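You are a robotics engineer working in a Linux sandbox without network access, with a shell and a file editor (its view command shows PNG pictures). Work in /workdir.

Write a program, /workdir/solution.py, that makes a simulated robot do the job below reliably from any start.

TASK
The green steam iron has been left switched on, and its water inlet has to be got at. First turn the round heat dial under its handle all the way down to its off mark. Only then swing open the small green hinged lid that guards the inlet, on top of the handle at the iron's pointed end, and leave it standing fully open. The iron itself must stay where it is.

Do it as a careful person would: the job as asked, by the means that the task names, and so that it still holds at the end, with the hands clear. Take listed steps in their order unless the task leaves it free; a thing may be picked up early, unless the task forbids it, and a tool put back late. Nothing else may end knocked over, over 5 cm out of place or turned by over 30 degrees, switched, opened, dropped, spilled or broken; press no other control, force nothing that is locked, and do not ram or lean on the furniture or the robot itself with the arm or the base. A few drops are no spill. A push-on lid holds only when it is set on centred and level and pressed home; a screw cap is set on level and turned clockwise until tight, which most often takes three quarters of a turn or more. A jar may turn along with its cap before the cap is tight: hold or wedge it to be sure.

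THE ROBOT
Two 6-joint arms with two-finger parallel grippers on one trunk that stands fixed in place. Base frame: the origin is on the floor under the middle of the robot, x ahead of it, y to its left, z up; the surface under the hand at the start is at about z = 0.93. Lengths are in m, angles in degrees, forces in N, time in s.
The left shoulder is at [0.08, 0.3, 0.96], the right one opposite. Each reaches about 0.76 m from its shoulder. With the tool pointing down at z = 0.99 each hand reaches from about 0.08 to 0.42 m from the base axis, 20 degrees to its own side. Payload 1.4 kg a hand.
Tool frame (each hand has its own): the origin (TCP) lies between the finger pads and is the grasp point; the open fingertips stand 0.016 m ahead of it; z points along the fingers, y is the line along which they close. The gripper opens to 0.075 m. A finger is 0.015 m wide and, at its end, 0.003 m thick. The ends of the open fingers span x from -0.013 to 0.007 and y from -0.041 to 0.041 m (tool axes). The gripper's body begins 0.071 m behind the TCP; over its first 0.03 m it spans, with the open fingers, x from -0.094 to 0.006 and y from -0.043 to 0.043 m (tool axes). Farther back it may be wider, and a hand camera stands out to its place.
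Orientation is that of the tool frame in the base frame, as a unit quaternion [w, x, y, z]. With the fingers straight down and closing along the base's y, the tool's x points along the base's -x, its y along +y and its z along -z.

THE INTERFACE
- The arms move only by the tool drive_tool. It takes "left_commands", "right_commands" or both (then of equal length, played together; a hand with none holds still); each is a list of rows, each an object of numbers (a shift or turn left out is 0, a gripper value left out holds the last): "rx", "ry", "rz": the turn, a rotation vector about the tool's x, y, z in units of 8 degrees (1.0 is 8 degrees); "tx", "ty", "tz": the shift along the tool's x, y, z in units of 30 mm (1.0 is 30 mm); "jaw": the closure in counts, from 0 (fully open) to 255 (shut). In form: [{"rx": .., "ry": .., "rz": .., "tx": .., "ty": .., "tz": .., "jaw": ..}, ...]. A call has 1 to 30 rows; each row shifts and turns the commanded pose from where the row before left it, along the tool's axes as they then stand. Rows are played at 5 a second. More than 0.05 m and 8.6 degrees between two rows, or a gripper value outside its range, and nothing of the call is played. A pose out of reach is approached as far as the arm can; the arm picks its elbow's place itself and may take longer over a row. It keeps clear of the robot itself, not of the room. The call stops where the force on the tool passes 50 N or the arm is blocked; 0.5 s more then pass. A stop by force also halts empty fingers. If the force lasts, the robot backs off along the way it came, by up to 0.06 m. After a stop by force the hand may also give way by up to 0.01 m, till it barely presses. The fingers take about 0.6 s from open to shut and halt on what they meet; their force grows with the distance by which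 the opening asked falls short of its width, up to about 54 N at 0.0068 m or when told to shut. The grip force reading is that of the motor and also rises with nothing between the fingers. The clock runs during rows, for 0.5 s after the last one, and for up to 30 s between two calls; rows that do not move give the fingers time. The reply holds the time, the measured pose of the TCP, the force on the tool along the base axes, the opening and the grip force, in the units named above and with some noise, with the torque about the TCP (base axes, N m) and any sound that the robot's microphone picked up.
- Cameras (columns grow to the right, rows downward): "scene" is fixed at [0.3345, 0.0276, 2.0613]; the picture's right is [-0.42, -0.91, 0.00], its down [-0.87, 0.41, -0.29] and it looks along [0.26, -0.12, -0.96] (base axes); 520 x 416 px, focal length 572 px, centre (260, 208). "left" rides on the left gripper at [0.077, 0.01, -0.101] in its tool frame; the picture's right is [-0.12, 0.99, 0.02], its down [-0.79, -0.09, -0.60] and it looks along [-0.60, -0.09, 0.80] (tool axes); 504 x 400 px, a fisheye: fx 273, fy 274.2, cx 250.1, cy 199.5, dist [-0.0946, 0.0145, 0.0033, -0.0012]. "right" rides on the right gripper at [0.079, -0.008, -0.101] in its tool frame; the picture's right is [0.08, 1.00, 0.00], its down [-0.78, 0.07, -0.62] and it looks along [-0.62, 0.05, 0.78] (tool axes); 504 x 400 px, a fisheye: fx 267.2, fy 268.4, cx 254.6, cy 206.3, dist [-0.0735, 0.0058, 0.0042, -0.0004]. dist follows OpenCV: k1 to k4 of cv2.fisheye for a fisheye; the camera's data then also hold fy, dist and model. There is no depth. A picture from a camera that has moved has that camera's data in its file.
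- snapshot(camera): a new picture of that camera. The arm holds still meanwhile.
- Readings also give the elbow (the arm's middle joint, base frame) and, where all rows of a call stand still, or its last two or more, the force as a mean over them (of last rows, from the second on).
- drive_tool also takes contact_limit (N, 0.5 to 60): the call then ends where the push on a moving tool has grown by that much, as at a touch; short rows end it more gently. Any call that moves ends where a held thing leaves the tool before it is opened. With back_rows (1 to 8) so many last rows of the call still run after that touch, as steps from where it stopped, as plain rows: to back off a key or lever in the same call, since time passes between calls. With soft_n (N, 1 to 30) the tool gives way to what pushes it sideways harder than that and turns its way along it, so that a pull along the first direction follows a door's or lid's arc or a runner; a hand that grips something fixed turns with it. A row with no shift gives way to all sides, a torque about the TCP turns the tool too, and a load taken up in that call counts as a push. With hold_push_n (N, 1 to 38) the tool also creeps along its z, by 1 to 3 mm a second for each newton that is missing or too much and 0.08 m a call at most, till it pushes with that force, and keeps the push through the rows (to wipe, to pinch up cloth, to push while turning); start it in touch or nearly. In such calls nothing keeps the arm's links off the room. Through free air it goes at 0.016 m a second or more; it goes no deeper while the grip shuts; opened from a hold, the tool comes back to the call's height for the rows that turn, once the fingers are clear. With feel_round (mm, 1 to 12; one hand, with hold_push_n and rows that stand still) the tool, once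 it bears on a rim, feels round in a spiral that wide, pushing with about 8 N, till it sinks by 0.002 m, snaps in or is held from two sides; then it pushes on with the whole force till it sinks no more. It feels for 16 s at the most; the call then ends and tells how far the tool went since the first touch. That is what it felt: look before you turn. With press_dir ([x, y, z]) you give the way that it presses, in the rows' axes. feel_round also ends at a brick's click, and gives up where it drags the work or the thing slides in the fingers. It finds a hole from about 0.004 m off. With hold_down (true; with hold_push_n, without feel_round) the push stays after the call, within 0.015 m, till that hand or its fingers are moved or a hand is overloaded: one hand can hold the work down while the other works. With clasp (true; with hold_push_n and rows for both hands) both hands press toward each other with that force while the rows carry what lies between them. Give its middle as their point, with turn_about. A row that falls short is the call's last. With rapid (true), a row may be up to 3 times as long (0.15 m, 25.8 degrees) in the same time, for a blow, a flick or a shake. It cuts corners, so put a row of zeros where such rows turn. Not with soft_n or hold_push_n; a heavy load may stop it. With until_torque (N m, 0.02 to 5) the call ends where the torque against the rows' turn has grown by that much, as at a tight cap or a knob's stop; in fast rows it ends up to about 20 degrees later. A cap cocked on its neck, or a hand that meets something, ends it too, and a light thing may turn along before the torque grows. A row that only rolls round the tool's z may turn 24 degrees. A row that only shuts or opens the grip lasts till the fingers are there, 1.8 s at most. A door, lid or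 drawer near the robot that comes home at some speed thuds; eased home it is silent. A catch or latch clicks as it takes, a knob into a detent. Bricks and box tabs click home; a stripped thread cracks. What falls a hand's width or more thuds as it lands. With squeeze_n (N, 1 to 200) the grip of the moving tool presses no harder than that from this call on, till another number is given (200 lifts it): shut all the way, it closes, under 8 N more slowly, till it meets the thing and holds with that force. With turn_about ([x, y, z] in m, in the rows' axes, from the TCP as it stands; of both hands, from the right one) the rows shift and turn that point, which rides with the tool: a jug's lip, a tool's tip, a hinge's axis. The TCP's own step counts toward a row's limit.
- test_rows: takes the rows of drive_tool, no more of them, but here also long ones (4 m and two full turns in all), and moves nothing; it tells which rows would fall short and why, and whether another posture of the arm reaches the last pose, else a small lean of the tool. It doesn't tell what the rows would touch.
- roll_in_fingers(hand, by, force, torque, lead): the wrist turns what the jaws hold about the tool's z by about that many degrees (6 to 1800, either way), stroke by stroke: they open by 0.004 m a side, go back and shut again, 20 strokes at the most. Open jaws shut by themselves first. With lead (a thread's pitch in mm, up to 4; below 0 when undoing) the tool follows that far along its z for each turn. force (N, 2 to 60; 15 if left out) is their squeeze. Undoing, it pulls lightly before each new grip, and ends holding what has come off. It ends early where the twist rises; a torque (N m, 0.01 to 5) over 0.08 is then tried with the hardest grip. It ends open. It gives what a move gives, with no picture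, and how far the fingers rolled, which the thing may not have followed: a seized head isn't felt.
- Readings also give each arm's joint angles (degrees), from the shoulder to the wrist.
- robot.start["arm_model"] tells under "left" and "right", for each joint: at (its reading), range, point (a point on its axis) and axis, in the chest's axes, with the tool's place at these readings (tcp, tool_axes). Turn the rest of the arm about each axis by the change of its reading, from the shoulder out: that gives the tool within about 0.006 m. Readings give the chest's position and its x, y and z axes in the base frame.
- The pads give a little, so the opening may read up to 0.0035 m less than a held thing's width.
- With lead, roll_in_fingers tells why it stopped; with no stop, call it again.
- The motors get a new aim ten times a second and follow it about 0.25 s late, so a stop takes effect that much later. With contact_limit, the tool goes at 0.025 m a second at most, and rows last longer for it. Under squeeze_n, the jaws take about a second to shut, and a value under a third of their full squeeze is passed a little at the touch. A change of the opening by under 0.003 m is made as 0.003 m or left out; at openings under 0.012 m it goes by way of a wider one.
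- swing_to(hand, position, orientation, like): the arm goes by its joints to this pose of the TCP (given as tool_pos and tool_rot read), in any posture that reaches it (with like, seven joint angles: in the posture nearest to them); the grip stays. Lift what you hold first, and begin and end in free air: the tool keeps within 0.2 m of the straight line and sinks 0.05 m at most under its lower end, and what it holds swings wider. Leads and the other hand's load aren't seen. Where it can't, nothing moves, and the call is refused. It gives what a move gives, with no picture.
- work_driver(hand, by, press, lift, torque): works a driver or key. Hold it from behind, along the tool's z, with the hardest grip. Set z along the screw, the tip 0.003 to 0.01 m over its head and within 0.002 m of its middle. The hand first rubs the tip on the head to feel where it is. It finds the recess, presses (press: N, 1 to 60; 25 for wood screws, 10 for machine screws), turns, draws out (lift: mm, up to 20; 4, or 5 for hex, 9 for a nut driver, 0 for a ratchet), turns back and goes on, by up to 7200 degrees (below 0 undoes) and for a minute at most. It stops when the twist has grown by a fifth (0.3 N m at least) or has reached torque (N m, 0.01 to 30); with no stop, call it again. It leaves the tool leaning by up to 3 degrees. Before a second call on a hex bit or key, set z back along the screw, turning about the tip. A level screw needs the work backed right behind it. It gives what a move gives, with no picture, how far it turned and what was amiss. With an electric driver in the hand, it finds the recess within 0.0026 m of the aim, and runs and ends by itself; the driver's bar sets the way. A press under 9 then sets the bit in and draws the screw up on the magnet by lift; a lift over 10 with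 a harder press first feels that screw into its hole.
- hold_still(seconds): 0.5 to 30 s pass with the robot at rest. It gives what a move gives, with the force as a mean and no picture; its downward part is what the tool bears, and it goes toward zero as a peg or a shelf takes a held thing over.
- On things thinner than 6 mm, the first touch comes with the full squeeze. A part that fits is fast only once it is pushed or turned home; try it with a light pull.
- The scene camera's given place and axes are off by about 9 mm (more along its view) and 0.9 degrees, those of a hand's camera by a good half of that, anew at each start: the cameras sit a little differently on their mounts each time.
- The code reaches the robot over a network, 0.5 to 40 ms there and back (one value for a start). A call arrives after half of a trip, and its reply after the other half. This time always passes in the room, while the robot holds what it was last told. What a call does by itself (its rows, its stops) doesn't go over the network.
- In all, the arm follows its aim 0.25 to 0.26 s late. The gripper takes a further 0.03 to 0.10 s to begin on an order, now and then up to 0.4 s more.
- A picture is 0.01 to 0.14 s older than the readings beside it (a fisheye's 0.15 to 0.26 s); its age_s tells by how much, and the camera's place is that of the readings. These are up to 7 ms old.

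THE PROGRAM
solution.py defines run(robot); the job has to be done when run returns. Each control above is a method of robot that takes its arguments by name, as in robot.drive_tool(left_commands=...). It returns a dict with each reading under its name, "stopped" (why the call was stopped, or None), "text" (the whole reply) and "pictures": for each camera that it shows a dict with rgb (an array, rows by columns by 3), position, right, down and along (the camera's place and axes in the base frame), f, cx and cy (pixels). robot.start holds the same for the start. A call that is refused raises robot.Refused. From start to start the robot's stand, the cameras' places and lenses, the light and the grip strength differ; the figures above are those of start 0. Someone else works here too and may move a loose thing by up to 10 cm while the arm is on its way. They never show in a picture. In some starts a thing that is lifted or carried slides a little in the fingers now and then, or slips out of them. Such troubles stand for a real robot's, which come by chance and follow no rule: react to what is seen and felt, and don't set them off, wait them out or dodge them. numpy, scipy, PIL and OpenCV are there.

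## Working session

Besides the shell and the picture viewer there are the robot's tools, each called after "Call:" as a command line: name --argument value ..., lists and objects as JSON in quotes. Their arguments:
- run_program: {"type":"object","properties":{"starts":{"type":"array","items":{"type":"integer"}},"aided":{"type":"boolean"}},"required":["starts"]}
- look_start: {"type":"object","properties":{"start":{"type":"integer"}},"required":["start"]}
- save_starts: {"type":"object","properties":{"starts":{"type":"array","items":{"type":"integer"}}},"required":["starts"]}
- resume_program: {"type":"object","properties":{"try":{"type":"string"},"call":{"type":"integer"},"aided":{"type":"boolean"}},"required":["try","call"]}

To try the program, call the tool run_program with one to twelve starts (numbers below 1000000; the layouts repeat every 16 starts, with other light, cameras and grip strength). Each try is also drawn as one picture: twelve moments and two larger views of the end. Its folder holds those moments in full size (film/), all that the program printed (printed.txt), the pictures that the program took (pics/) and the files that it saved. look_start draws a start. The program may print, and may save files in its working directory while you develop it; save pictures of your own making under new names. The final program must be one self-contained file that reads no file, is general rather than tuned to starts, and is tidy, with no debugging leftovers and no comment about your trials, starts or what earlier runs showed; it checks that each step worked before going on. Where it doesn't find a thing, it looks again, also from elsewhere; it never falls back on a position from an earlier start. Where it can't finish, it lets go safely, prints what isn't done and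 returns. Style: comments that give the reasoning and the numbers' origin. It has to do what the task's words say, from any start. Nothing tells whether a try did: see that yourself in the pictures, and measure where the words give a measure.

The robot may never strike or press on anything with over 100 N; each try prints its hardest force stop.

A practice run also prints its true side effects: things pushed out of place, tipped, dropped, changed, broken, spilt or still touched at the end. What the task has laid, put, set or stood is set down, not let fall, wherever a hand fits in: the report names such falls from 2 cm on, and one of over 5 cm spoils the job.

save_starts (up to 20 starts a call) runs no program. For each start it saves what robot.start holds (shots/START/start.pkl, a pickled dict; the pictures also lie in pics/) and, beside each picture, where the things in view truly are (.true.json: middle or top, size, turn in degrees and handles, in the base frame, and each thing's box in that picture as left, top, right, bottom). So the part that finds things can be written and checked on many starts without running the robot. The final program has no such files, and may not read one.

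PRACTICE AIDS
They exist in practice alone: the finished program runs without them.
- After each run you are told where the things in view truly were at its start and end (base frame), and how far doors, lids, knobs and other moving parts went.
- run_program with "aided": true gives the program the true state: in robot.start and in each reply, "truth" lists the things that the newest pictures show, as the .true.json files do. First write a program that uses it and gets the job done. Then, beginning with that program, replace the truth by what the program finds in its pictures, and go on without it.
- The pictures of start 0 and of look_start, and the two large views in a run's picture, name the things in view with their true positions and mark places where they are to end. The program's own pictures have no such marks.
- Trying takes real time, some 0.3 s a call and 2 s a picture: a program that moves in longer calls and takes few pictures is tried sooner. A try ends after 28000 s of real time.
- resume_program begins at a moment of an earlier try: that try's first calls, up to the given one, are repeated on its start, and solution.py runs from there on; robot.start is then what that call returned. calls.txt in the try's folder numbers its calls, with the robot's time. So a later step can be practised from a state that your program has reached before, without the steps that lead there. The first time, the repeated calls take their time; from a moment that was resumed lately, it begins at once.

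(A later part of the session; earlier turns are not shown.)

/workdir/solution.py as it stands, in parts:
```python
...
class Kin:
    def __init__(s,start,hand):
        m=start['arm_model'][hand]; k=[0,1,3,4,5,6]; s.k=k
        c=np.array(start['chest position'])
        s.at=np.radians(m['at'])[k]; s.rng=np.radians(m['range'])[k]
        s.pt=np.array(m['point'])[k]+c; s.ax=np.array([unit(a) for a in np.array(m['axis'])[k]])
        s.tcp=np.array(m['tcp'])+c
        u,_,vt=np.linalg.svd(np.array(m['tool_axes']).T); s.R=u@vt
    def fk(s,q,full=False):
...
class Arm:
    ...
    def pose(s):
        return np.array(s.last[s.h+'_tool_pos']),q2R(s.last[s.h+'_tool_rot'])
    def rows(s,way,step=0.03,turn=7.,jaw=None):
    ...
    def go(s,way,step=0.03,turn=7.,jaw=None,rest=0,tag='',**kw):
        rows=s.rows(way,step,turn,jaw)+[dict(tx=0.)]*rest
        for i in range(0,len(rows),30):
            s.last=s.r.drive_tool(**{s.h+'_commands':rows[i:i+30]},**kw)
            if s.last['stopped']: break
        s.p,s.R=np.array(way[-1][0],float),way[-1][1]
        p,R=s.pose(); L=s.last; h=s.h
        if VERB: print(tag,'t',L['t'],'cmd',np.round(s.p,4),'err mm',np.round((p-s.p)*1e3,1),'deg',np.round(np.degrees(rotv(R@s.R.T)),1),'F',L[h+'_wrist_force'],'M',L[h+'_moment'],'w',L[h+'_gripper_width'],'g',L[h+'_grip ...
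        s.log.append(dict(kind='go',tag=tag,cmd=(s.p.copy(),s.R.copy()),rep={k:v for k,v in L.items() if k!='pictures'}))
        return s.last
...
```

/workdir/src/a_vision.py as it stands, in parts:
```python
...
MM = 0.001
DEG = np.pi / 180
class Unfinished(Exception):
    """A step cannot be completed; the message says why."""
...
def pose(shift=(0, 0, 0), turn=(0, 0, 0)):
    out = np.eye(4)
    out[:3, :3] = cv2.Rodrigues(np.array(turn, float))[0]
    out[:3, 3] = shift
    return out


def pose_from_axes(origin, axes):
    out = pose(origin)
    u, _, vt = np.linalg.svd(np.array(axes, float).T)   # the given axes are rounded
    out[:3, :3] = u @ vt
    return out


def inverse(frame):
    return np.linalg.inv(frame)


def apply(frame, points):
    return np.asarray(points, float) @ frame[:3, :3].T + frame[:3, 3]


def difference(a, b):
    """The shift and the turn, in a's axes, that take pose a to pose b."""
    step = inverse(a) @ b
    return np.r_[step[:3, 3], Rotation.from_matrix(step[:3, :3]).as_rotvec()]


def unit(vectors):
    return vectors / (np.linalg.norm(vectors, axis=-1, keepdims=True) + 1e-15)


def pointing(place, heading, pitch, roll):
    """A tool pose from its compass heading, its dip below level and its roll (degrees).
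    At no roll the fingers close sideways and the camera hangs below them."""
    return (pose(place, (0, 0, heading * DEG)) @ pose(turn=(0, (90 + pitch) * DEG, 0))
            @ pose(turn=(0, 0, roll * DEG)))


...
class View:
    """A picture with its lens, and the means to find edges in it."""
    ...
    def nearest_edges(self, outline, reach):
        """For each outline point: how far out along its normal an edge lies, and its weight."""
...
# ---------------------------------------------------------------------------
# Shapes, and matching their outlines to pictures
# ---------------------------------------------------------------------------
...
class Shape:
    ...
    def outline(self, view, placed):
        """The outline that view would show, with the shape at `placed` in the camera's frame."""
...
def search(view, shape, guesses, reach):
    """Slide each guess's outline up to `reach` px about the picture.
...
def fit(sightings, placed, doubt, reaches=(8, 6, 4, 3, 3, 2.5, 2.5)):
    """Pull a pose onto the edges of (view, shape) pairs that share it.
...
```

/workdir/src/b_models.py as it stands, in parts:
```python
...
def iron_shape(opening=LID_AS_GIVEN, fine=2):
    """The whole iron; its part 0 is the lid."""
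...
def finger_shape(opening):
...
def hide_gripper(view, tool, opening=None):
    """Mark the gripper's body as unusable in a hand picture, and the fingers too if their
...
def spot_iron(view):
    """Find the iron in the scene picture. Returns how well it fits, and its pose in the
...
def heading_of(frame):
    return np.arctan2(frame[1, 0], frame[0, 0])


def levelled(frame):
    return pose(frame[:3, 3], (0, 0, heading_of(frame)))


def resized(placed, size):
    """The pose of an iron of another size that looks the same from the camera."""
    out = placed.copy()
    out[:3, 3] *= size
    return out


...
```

```bash
cd /workdir && cat > src/c_arm.py <<'E'
# ---------------------------------------------------------------------------
# An arm
# ---------------------------------------------------------------------------

JOINTS = [0, 1, 3, 4, 5, 6]     # the readings list seven joints; the third is a dummy
# Friction leaves each joint this far short of its command, whichever way it last moved
# (medians of command against reading over many free moves).
JOINT_LAG = np.array([0.15, 0.62, 0.5, 0.53, 0.22, 0.32]) * DEG
LEAST_ELBOW = 20 * DEG          # the arm is straight at about 12 degrees
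TIP = np.array([0, 0, 13]) * MM     # the middle of the shut fingers' rounded end
OPEN, SHUT = 0, 255


class Arm:
    """Moves one arm so that its joints come to read the angles asked for."""

    def __init__(self, robot, side):
        self.robot, self.side, self.reply = robot, side, robot.start
        model = robot.start["arm_model"][side]
        chest = pose_from_axes(robot.start["chest position"], robot.start["chest axes"])
        self.rest = np.radians(model["at"])[JOINTS]
        self.low, self.high = (np.radians(model["range"])[JOINTS] + [DEG, -DEG]).T
        self.low[2] = LEAST_ELBOW
        self.pivots = apply(chest, np.array(model["point"])[JOINTS])
        self.axes = unit(np.array(model["axis"])[JOINTS] @ chest[:3, :3].T)
        self.rest_tool = chest @ pose_from_axes(model["tcp"], model["tool_axes"])
        self.take_over()

    def reading(self, name):
        return np.array(self.reply[f"{self.side}_{name}"])

    def read_tool(self):
        return pose(self.reading("tool_pos"), Rotation.from_quat(np.roll(self.reading("tool_rot"), -1)).as_rotvec())

    def read_joints(self):
        """Worked out from the tool's pose, which is given ten times finer than the angles are."""
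        return self.solve(self.read_tool(), np.radians(self.reading("joint angles"))[JOINTS], limits=False)[0]

    def take_over(self):
        """Carry on from wherever the arm stands."""
        self.command, self.goal, self.lead = self.read_tool(), self.read_joints(), np.zeros(6)

    def chain(self, joints):
        """The tool's pose, and a point and the direction of each joint's axis."""
        moved, pivots, axes = np.eye(4), [], []
        for pivot, axis, angle in zip(self.pivots, self.axes, joints - self.rest):
            pivots.append(apply(moved, pivot))
            axes.append(moved[:3, :3] @ axis)
            turn = pose(turn=axis * angle)
            turn[:3, 3] = pivot - turn[:3, :3] @ pivot
            moved = moved @ turn
        return moved @ self.rest_tool, np.array(pivots), np.array(axes)

    def tool(self, joints):
        return self.chain(joints)[0]

    def solve(self, target, joints, limits=True):
        """The joint angles near the given ones for a tool pose, and what is left over (m)."""
        for _ in range(40):
            tool, pivots, axes = self.chain(joints)
            # A turn counts as the way that it moves the wrist, 0.2 m behind the tool.
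            miss = (difference(tool, target).reshape(2, 3) @ tool[:3, :3].T * [[1], [0.2]]).ravel()
            if np.linalg.norm(miss) < 2e-5:
                break
            rates = np.vstack([np.cross(axes, tool[:3, 3] - pivots).T, 0.2 * axes.T])
            step = np.linalg.solve(rates.T @ rates + 1e-4 * np.eye(6), rates.T @ miss)
            joints = joints + step * min(1, 0.3 / abs(step).max())
            if limits:
                joints = joints.clip(self.low, self.high)
        return joints, np.linalg.norm(miss)

    def play(self, commands, jaw=None):
        """Send joint commands, one to a row. Returns whether all of them ran."""
        for first in range(0, len(commands), 30):
            rows = []
            for joints in commands[first:first + 30]:
                target = self.tool(joints)
                step = difference(self.command, target) / np.repeat([30 * MM, 8 * DEG], 3)
                rows.append(dict(zip(("tx", "ty", "tz", "rx", "ry", "rz"), map(float, step))))
                self.command = target
            if jaw is not None:
                rows[0]["jaw"] = jaw
            self.reply = self.robot.drive_tool(**{f"{self.side}_commands": rows})
            if self.reply["stopped"]:
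                self.take_over()
                return False
        return True

    def follow(self, path):
        """Go through joint angles, one set to a row, with each command leading by the lag."""
        commands = []
        for joints in path:
            # The lead swaps sides over the first 0.15 degrees of a joint's way back.
            share = np.minimum(abs(joints - self.goal) / (0.15 * DEG), 1)
            self.lead += share * (np.sign(joints - self.goal) * JOINT_LAG - self.lead)
            self.goal = joints
            commands.append(joints + self.lead)
        return self.play(commands + commands[-1:])

    def settle(self, within=1.0 * MM):
        """Nudge the command until the tool reads its goal."""
        for _ in range(4):
            if np.linalg.norm(difference(self.read_tool(), self.tool(self.goal))[:3]) < within:
                return
            now = self.read_joints()
            miss = self.goal - now
            # A joint that has overshot first needs its command taken across the dead band.
            strain = (self.goal + self.lead - now) * np.sign(miss)
            strain = np.where(abs(miss) > 0.08 * DEG, np.maximum(strain, 0.6 * JOINT_LAG), strain)
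            self.lead = np.clip(strain * np.sign(miss), -3 * JOINT_LAG, 3 * JOINT_LAG)
            self.play([self.goal + self.lead] * 2)

    def set_jaw(self, jaw):
        self.play([self.goal + self.lead] * 5, jaw)


# ---------------------------------------------------------------------------
# Hand and eye
# ---------------------------------------------------------------------------

# The readings are off mainly by a fixed angle at each joint, most at the wrist; with those
# known they give the camera's pose to about 0.7 mm and 0.15 degrees. An error of the first
# joint only shifts where the iron seems to be, so it needn't be known.
JOINT_DOUBT = np.array([0.02, 0.6, 0.8, 2, 2, 3]) * DEG
POSE_NOISE = np.repeat([0.7 * MM, 0.15 * DEG], 3)
USUAL_SIZE, SIZE_DOUBT = 0.95, 0.07
GOOD_FIT = 0.55


class Hand:
    """An arm with its camera, which places the fingertips in the iron's frame.

    Each look gives the iron's pose relative to the camera. From several looks follow the iron's
    size and the errors of the joints' readings, and then the iron's place for this arm."""

    def __init__(self, arm):
        self.arm = arm
        self.offsets = np.zeros(6)      # true joint angles less their readings
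        self.size = USUAL_SIZE
        self.iron = None                # the iron's pose in the base frame
        self.mount = None               # the camera's pose in the tool frame
        self.shape = iron_shape()
        self.view = self.placed = None  # the last picture, and the model's pose in it

    # -- moving

    def at(self, place, heading, pitch, roll):
        """The fingertips' pose for a place (model mm) and a direction in the iron's frame."""
        return self.iron @ pointing(np.array(place) * MM * self.size, heading, pitch, roll)

    def tips(self, joints):
        return self.arm.tool(joints + self.offsets) @ pose(TIP)

    def where(self):
        """The fingertips' place on the model (mm), by the readings."""
        return (inverse(self.iron) @ self.tips(self.arm.read_joints()))[:3, 3] / (MM * self.size)

    def joints_for(self, tips, near):
        joints, _ = self.arm.solve(tips @ pose(-TIP), near + self.offsets)
        joints = (joints - self.offsets).clip(self.arm.low, self.arm.high)
        return joints, np.linalg.norm(difference(self.tips(joints), tips)[:3])

    def move(self, targets, stride=20 * MM):
        """Take the fingertips through poses in straight lines, `stride` to a row at most."""
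        path = [self.arm.goal]
        for target in targets:
            start = self.tips(path[-1])
            way = difference(start, target)
            rows = int(max(np.linalg.norm(way[:3]) / stride, np.linalg.norm(way[3:]) / (5.5 * DEG))) + 1
            for share in np.arange(1, rows + 1) / rows:
                joints, miss = self.joints_for(start @ pose(share * way[:3], share * way[3:]), path[-1])
                if miss > 8 * MM:
                    raise Unfinished("the iron is out of reach")
                path.append(joints)
        if not self.arm.follow(path[1:]):
            raise Unfinished("the arm met something on its way")

    def swing(self, joints):
        """Go to joint angles with all joints turning together."""
        start, rows = self.arm.goal, 1
        while True:
            path = np.linspace(start, joints, rows + 1)
            tools = [self.arm.tool(each) for each in path]
            steps = np.array([difference(a, b) for a, b in zip(tools, tools[1:])]).reshape(-1, 2, 3)
            if (np.linalg.norm(steps, axis=2) < [28 * MM, 5.5 * DEG]).all():
                break
            rows += 1
        if not self.arm.follow(path[1:]):
            raise Unfinished("the arm met something on its way")

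    # -- seeing

    def picture(self):
        return View(self.arm.robot.snapshot(camera=self.arm.side)["pictures"][self.arm.side])

    def find_fingers(self):
        """Correct the camera's given place on the gripper from how the fingers appear, open and
        shut: their known gap gives the distance. They are left shut, as a single finger."""
        sightings = []
        for jaw in (OPEN, SHUT):
            self.arm.set_jaw(jaw)
            sightings.append((self.picture(), finger_shape(self.arm.reading("gripper_width"))))
        given = inverse(sightings[-1][0].frame) @ self.arm.read_tool()
        # The given place is off by up to a centimetre, the given axes only by half a degree.
        _, slid = search(*sightings[0], [given @ pose((-0.6 * d, 0, 0.8 * d)) for d in np.arange(-8, 9, 4) * MM], 30)[0]
        tool = pose(slid[:3, 3] - given[:3, 3]) @ given
        for view, _ in sightings:
            hide_gripper(view, tool)
        share, tool, _ = fit(sightings, tool, (5 * MM, 0.1 * DEG))
        if share < GOOD_FIT:
            return False
        self.mount = inverse(tool)
        return True

    def sight(self, guesses, reach):
        """Take a picture and find the iron near one of the guessed (pose, size).
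        Returns the joints' readings, the model's pose in the camera and its covariance."""
        view, joints = self.picture(), self.arm.read_joints()
        hide_gripper(view, inverse(self.mount), self.arm.reading("gripper_width"))
        to_camera = inverse(self.arm.tool(joints + self.offsets) @ self.mount)
        guesses = [resized(to_camera @ iron, 1 / size) for iron, size in guesses]
        starts = guesses[:1] + [placed for _, placed in search(view, self.shape, guesses, reach)[:4]]
        fits = [fit([(view, self.shape)], placed, (20 * MM, 3 * DEG)) for placed in starts]
        _, placed, _ = max(fits, key=lambda result: result[0])
        share, placed, covariance = fit([(view, self.shape)], placed, (20 * MM, 3 * DEG), (4, 3, 2.5, 2.5))
        note("sight", share=share, view=view, placed=placed, hand=self)
        if share < GOOD_FIT:
            return None
        self.view, self.placed = view, placed
        return joints, placed, covariance

    def misfit(self, sighting, offsets, iron, size):
        """How far a sighting is from what these values predict, in standard deviations."""
        joints, placed, covariance = sighting
        expected = resized(inverse(self.arm.tool(joints + offsets) @ self.mount) @ iron, 1 / size)
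        # The arm's noise turns the camera about itself, which both turns and shifts the iron.
        lever = np.eye(6)
        lever[:3, 3:] = np.cross(np.eye(3), inverse(placed)[:3, 3])
        # Neighbouring outline points err alike: about four count as one.
        spread = 4 * covariance + (lever * POSE_NOISE ** 2) @ lever.T
        return np.linalg.solve(np.linalg.cholesky(spread), difference(placed, expected))

    def calibrate(self, sightings):
        """Find the joint errors, the iron's pose and its size that explain all sightings.
        Returns the worst one's misfit, which is large if the iron was moved between them."""
        level = levelled(self.iron)

        def unpack(values):
            return values[:6], level @ pose(values[6:9], values[9:12]), USUAL_SIZE + values[12]

        def misfits(values):
            return np.array([self.misfit(each, *unpack(values)) for each in sightings])

        doubt = np.r_[JOINT_DOUBT, 0.2, 0.2, 0.2, 0.4 * DEG, 0.4 * DEG, 1, SIZE_DOUBT]
        first = np.r_[self.offsets, np.zeros(6), self.size - USUAL_SIZE]
        best = least_squares(lambda values: np.r_[misfits(values).ravel(), values / doubt], first, method="lm").x
        self.offsets, self.iron, self.size = unpack(best)
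        note("calibrate", hand=self, misfit=np.linalg.norm(misfits(best), axis=1))
        return np.linalg.norm(misfits(best), axis=1).max()

    def look(self):
        """Place the iron anew from one picture. Returns how far it seems to have moved (m),
        or None if it isn't near where it was."""
        sighting = self.sight([(self.iron, self.size)], 24)
        if sighting is None:
            return None
        doubt = np.r_[6 * MM, 6 * MM, 3 * MM, 0.15 * DEG, 0.15 * DEG, 3 * DEG]

        def misfit(step):
            return np.r_[self.misfit(sighting, self.offsets, self.iron @ pose(step[:3], step[3:]), self.size),
                         step / doubt]

        step = least_squares(misfit, np.zeros(6), method="lm").x
        self.iron = self.iron @ pose(step[:3], step[3:])
        note("look", hand=self, step=step)
        return np.linalg.norm(step[:3])


E
cat > dev/hook.py <<'E'

import pickle as _pk, traceback as _tb
np.set_printoptions(suppress=True,precision=1,linewidth=200)
_N=[0]; _STATE={}
def _draw(view,placed,hand,name):
    rgb=(cv2.cvtColor(view.lab,cv2.COLOR_Lab2BGR).clip(0,1)**0.8*255).astype(np.uint8)
    im=cv2.resize(rgb,None,fx=2,fy=2,interpolation=cv2.INTER_CUBIC)
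    o=hand.shape.outline(view,placed)
    if len(o):
        off,w=view.nearest_edges(o,3)
        for p,f,ww in zip(o.pixel,off,w): cv2.circle(im,tuple(int(round(v)) for v in p*2+.5),1,(255,0,0) if ww<.3 else (0,255,0) if abs(f)<1 else (0,0,255),-1)
    cv2.imwrite(name,im)
def note(kind,**k):
    h=k.get('hand')
    if kind=='sight':
        _N[0]+=1; _draw(k['view'],k['placed'],h,'fit%02d.jpg'%_N[0])
        tip=apply(inverse(resized(k['placed'],h.size))@inverse(h.mount),TIP)/MM/h.size
        print('  sight %d call %d share %.2f tip by eye'%(_N[0],_STATE['robot'].n,k['share']),tip)
        _STATE['robot'].log.append(('sight',_N[0],dict(placed=k['placed'],size=h.size,mount=h.mount,iron=h.iron,offsets=h.offsets,side=h.arm.side,goal=h.arm.goal,lead=h.arm.lead.copy(),command=h.arm.command,share=k['share'])))
    elif kind=='calibrate': print('  calib size %.3f'%h.size,'off',h.offsets/DEG,'iron',h.iron[:3,3]/MM,'hd %.1f'%(heading_of(h.iron)/DEG),'tilt',h.iron[2,:2]/DEG,'misfit',k['misfit'])
    elif kind=='look': print('  look step',k['step'][:3]/MM,k['step'][3:]/DEG)
    else: print(' ',kind,{a:(np.round(b,3).tolist() if isinstance(b,(float,np.ndarray,np.floating)) else b) for a,b in k.items() if a!='hand'})
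class _Rec:
    def __init__(s,r): s.r=r; s.start=r.start; s.Refused=r.Refused; s.log=[]; s.n=0; s.truth=None
    def __getattr__(s,name):
        def f(**k):
            out=getattr(s.r,name)(**k); s.n+=1; s.log.append((name,k,out))
            if out.get('stopped'): print('  STOPPED',s.n,out['stopped'])
            for l in out['text'].split('\n'):
                if name=='drive_tool' and not l.startswith(('left_','right_','t:','chest','left joints','right joints')): print('  TEXT',s.n,l)
            if out.get('truth') and out.get('pictures'):
                T={t['name']:t for t in out['truth']}; s.truth=T
                print('    TRUTH',[(n[5:],T[n]['now'],T[n].get('pivot')) for n in ('iron heat dial','iron filler lid') if n in T])
            return out
        return f
_run=run
def run(robot):
    r=_Rec(robot); _STATE['robot']=r
    try: _run(r)
    except Exception: print(_tb.format_exc())
    finally: _pk.dump(dict(start=r.start,log=r.log),open('log.pkl','wb'))
E
cat > dev/x_common.py <<'E'
def xsetup(robot,side,roll,pitch):
    scene=View(robot.start['pictures']['scene']); share,placed=spot_iron(scene)
    hand=Hand(Arm(robot,side)); arm=hand.arm
    hand.iron=scene.frame@resized(placed,USUAL_SIZE)
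    sh=apply(inverse(hand.iron),arm.pivots[0]); hd=np.degrees(np.arctan2(-sh[1],-sh[0])); print('share',share,'hd',hd)
    t=hand.tips(arm.goal); az=np.degrees(arm.goal[0]*arm.axes[0][2]); out=np.array([np.cos(az*DEG),np.sin(az*DEG),0])
    z=hand.iron[2,3]+0.2
    hand.move([pointing(np.r_[t[:2,3],max(t[2,3]+.02,1.02)],az,70,0),pointing(np.r_[t[:2,3],z]+0.05*out,az,35,0)],28*MM)
    q,m=hand.joints_for(hand.at((0,-190,170),hd,42,0),arm.goal); print('miss',m); hand.swing(q)
    print('fingers',hand.find_fingers(),(hand.mount[:3,3]-(inverse(arm.read_tool())@View(robot.log[-1][2]['pictures'][side]).frame)[:3,3])/MM)
    S=[hand.sight([(scene.frame@resized(placed,s)@pose(turn=(0,a*DEG,0)),s) for s in (.95,.85,.9,1,1.05) for a in (0,-4,4)],70)]
    hand.calibrate(S)
    sg=np.sign(hd-90)
    for P in [((-60*sg,-130,130),hd+8*sg,35,0),((40*sg,-140,120),hd-8*sg,32,roll/2),((-30*sg,-100,70),hd,pitch,roll)]:
        hand.move([hand.at(*P)])
        S.append(hand.sight([(hand.iron@pose((0,d,0)),hand.size) for d in (0,-.015,.015)],40)); hand.calibrate(S)
    return hand,hd,S
def rep(hand,tag):
    a=hand.arm
    print(tag,'t',a.reply['t'],'at',hand.where(),'goal',(inverse(hand.iron)@hand.tips(a.goal))[:3,3]/MM/hand.size,'F',a.reading('wrist_force')@hand.iron[:3,:3],'dq',np.round((a.read_joints()-a.goal)/DEG,2).tolist())
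E
cat > dev/x1.py <<'E'
def run(robot):
    scene=View(robot.start['pictures']['scene']); share,placed=spot_iron(scene)
    side='right' if (scene.frame@placed)[1,3]<0 else 'left'
    roll=90 if side=='right' else -90; pitch=22
    hand,hd,S=xsetup(robot,side,roll,pitch)
    def P(a,r,z): return hand.at((r*np.cos(a*DEG),r*np.sin(a*DEG),z),hd,pitch,roll)
    hand.move([hand.at((10-30*np.cos(hd*DEG),-60,25),hd,pitch,roll)]); rep(hand,'pre'); hand.look()
    hand.move([P(-55,28,17)],8*MM); rep(hand,'hover'); hand.arm.settle(); rep(hand,'settled'); hand.look()
    for z in (11,8,5,2,-1):
        hand.move([P(-55,28,z)],2*MM); rep(hand,'down')
    hand.sight([(hand.iron,hand.size)],20)
    for a0 in (-55,-75,-95):
        hand.move([P(a0-a,28,-1) for a in (5,10,15,20)],3*MM); rep(hand,'arc'); hand.sight([(hand.iron,hand.size)],20)
    hand.move([P(-115,28,18)],5*MM); rep(hand,'up'); hand.look()
E
cat src/a_vision.py src/b_models.py src/c_arm.py dev/x_common.py dev/x1.py dev/hook.py > solution.py
```

```text
(no output)
```

Call:
run_program --starts '[7,12]' --aided true

```text
start 7: the program ran to its end; ended at 0 s after 0 calls; force stops 0; side effects: none; picture: runs/005_start7/film.png
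truly, at the start (base frame, m): iron heat dial middle [0.202, -0.835, 1.012], turned to 90.0 degrees (shut 0.0, open 270.0); iron filler lid middle [0.092, -0.841, 1.058], turned to 15.0 degrees (shut 0.0, open 85.0)
truly, at the end (base frame, m): iron heat dial middle [0.202, -0.835, 1.012], turned to 90.0 degrees (shut 0.0, open 270.0); iron filler lid middle [0.092, -0.841, 1.058], turned to 15.0 degrees (shut 0.0, open 85.0)
truly, parts that move: iron heat dial turns from 0 (shut) to 270 (open) degrees: 90 at the start, 90 to 90 on the way, 90 at the end; iron filler lid turns from 0 (shut) to 85 (open) degrees: 15 at the start, 15 to 15 on the way, 15 at the end
share 0.8924988420345844 hd 103.91325999873334
Traceback (most recent call last):
  File "solution.py", line 750, in run
    try: _run(r)
         ~~~~^^^
  File "solution.py", line 702, in run
    hand,hd,S=xsetup(robot,side,roll,pitch)
              ~~~~~~^^^^^^^^^^^^^^^^^^^^^^^
  File "solution.py", line 685, in xsetup
    hand.move([pointing(np.r_[t[:2,3],max(t[2,3]+.02,1.02)],az,70,0),pointing(np.r_[t[:2,3],z]+0.05*out,az,35,0)],28*MM)
    ~~~~~~~~~^^^^^^^^^^^^^^^^^^^^^^^^^^^^^^^^^^^^^^^^^^^^^^^^^^^^^^^^^^^^^^^^^^^^^^^^^^^^^^^^^^^^^^^^^^^^^^^^^^^^^^^^^^^
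  File "solution.py", line 572, in move
    raise Unfinished("the iron is out of reach")
<run_path>.Unfinished: the iron is out of reach

start 12: the program ran to its end; ended at 40 s after 35 calls; force stops 0; side effects: the hand isn't clear of iron dial; picture: runs/005_start12/film.png
truly, at the start (base frame, m): iron heat dial middle [0.66, 0.024, 0.904], turned to 90.0 degrees (shut 0.0, open 270.0); iron filler lid middle [0.661, -0.076, 0.946], turned to 15.0 degrees (shut 0.0, open 85.0); mobile phone middle [0.452, 0.593, 0.849], turned -31.0 degrees; steam iron middle [0.66, 0.007, 0.905], turned -90.0 degrees; iron spray button middle [0.661, -0.039, 0.957], slid to -0.0 (shut 0.0, open 0.004); iron steam button middle [0.661, -0.012, 0.962], slid to -0.0 (shut 0.0, open 0.004); flap pocket middle [0.812, -0.327, 0.849], its own corners [[0.712, -0.164, 0.846], [0.622, -0.304, 0.846], [0.874, -0.481, 0.848], [0.978, -0.319, 0.849]], 100% lying open; iron cord middle [0.828, 0.341, 0.858]; lining piece middle [0.821, 0.415, 0.846], its own corners [[0.667, 0.522, 0.846], [0.688, 0.294, 0.845], [0.964, 0.317, 0.848], [0.945, 0.54, 0.845]], 96% lying open
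truly, at the end (base frame, m): iron heat dial middle [0.66, 0.024, 0.904], turned to 89.8 degrees (shut 0.0, open 270.0); iron filler lid middle [0.661, -0.076, 0.946], turned to 14.9 degrees (shut 0.0, open 85.0); steam iron middle [0.66, 0.007, 0.905], turned -90.0 degrees; iron steam button middle [0.661, -0.012, 0.962], slid to -0.0 (shut 0.0, open 0.004); iron spray button middle [0.661, -0.039, 0.957], slid to -0.0 (shut 0.0, open 0.004); iron cord middle [0.828, 0.341, 0.858]; flap pocket middle [0.812, -0.327, 0.849], its own corners [[0.712, -0.164, 0.846], [0.622, -0.304, 0.846], [0.874, -0.481, 0.848], [0.978, -0.319, 0.849]], 100% lying open; lining piece middle [0.821, 0.415, 0.846], its own corners [[0.667, 0.522, 0.846], [0.688, 0.294, 0.845], [0.964, 0.317, 0.848], [0.945, 0.54, 0.845]], 96% lying open
truly, parts that move: iron heat dial turns from 0 (shut) to 270 (open) degrees: 90 at the start, 89.8 to 90 on the way, 89.8 at the end; iron filler lid turns from 0 (shut) to 85 (open) degrees: 15 at the start, 14.9 to 15 on the way, 14.9 at the end; iron spray button slides from 0 (shut) to 4 (open) mm: -0 at the start, -0 to -0 on the way, -0 at the end; iron steam button slides from 0 (shut) to 4 (open) mm: -0 at the start, -0 to -0 on the way, -0 at the end; handwheel turns from 0 (shut) to 360 (open) degrees: 0 at the start, 0 to 0 on the way, 0 at the end
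)]
  sight 5 call 15 share 0.72 tip by eye [ -1.4 -64.3  27.6]
  look step [-1.2  1.7 -0.8] [0.  0.  0.2]
hover t 23.6 at [ 14.6 -25.3  17.9] goal [ 16.1 -22.9  17. ] F [-1.8 -5.6  1.4] dq [-0.09, -0.48, 0.82, -0.5, -0.21, -0.15]
settled t 27.3 at [ 18.  -22.4  20.4] goal [ 16.1 -22.9  17. ] F [-0.4 -1.9 -0.7] dq [0.03, -0.0, -0.24, -0.22, -0.35, 0.14]
    TRUTH [('heat dial', 90.0, [0.66, 0.023, 0.903]), ('filler lid', 15.0, [0.661, -0.058, 0.951])]
  sight 6 call 21 share 0.72 tip by eye [ 14.9 -22.1  19.8]
  look step [ 2.7 -0.6  0.6] [-0.  -0.1  0.2]
down t 28.9 at [ 16.6 -20.6  18.8] goal [ 16.1 -22.9  11. ] F [-0.2 -0.7  1.9] dq [-0.08, -0.29, -0.39, -0.2, -0.1, -0.18]
down t 30.0 at [ 16.6 -21.8  13.5] goal [ 16.1 -22.9   8. ] F [0.6 0.1 2.9] dq [-0.03, -0.24, -0.08, -0.43, -0.08, -0.15]
down t 31.1 at [ 16.2 -23.3   7.3] goal [ 16.1 -22.9   5. ] F [-0.2  0.3  1.9] dq [-0.03, -0.21, 0.13, -0.2, -0.19, -0.18]
down t 32.2 at [ 15.9 -23.    4.7] goal [ 16.1 -22.9   2. ] F [-0.1  0.3  2.5] dq [-0.08, -0.19, 0.23, -0.54, -0.22, -0.24]
down t 33.3 at [ 15.3 -22.1   4.5] goal [ 16.1 -22.9  -1. ] F [-0.4 -1.1  4.4] dq [-0.16, -0.27, 0.41, -1.22, -0.24, -0.09]
    TRUTH [('heat dial', 90.0, [0.66, 0.023, 0.903]), ('filler lid', 14.9, [0.661, -0.058, 0.951])]
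  sight 7 call 27 share 0.72 tip by eye [ 15.7 -21.7   6.9]
arc t 35.1 at [  9.7 -26.    5.5] goal [  7.3 -27.   -1. ] F [ 2.4  3.9 -1.2] dq [0.19, -0.15, 0.04, -1.08, 0.19, 0.06]
    TRUTH [('heat dial', 90.0, [0.66, 0.023, 0.903]), ('filler lid', 14.9, [0.661, -0.058, 0.951])]
  sight 8 call 29 share 0.72 tip by eye [ 12.5 -26.7   6.9]
arc t 36.9 at [  0.2 -26.9   5.7] goal [ -2.4 -27.9  -1. ] F [ 2.2  4.  -1.5] dq [0.25, -0.17, 0.09, -1.14, 0.31, 0.28]
    TRUTH [('heat dial', 90.0, [0.66, 0.023, 0.903]), ('filler lid', 14.9, [0.661, -0.058, 0.951])]
  sight 9 call 31 share 0.71 tip by eye [  3.1 -27.5   6.8]
arc t 38.6 at [ -4.3 -27.1   5.6] goal [-11.8 -25.4  -1. ] F [ 3.   3.9 -1.4] dq [0.47, -0.08, 0.07, -1.27, -0.49, 0.32]
    TRUTH [('heat dial', 90.0, [0.66, 0.023, 0.903]), ('filler lid', 14.9, [0.661, -0.058, 0.951])]
  sight 10 call 33 share 0.71 tip by eye [ -0.1 -28.3   7. ]
up t 40.4 at [ -9.8 -27.7  15.9] goal [-11.8 -25.4  18. ] F [ 0.1  0.7 -2.3] dq [0.11, 0.06, 0.23, -0.06, -0.4, 0.3]
    TRUTH [('heat dial', 89.8, [0.66, 0.023, 0.903]), ('filler lid', 14.9, [0.661, -0.058, 0.951])]
  sight 11 call 35 share 0.74 tip by eye [ -6.2 -29.   16.4]
  look step [-3.3  1.2 -0.5] [0.  0.  0.3]
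```

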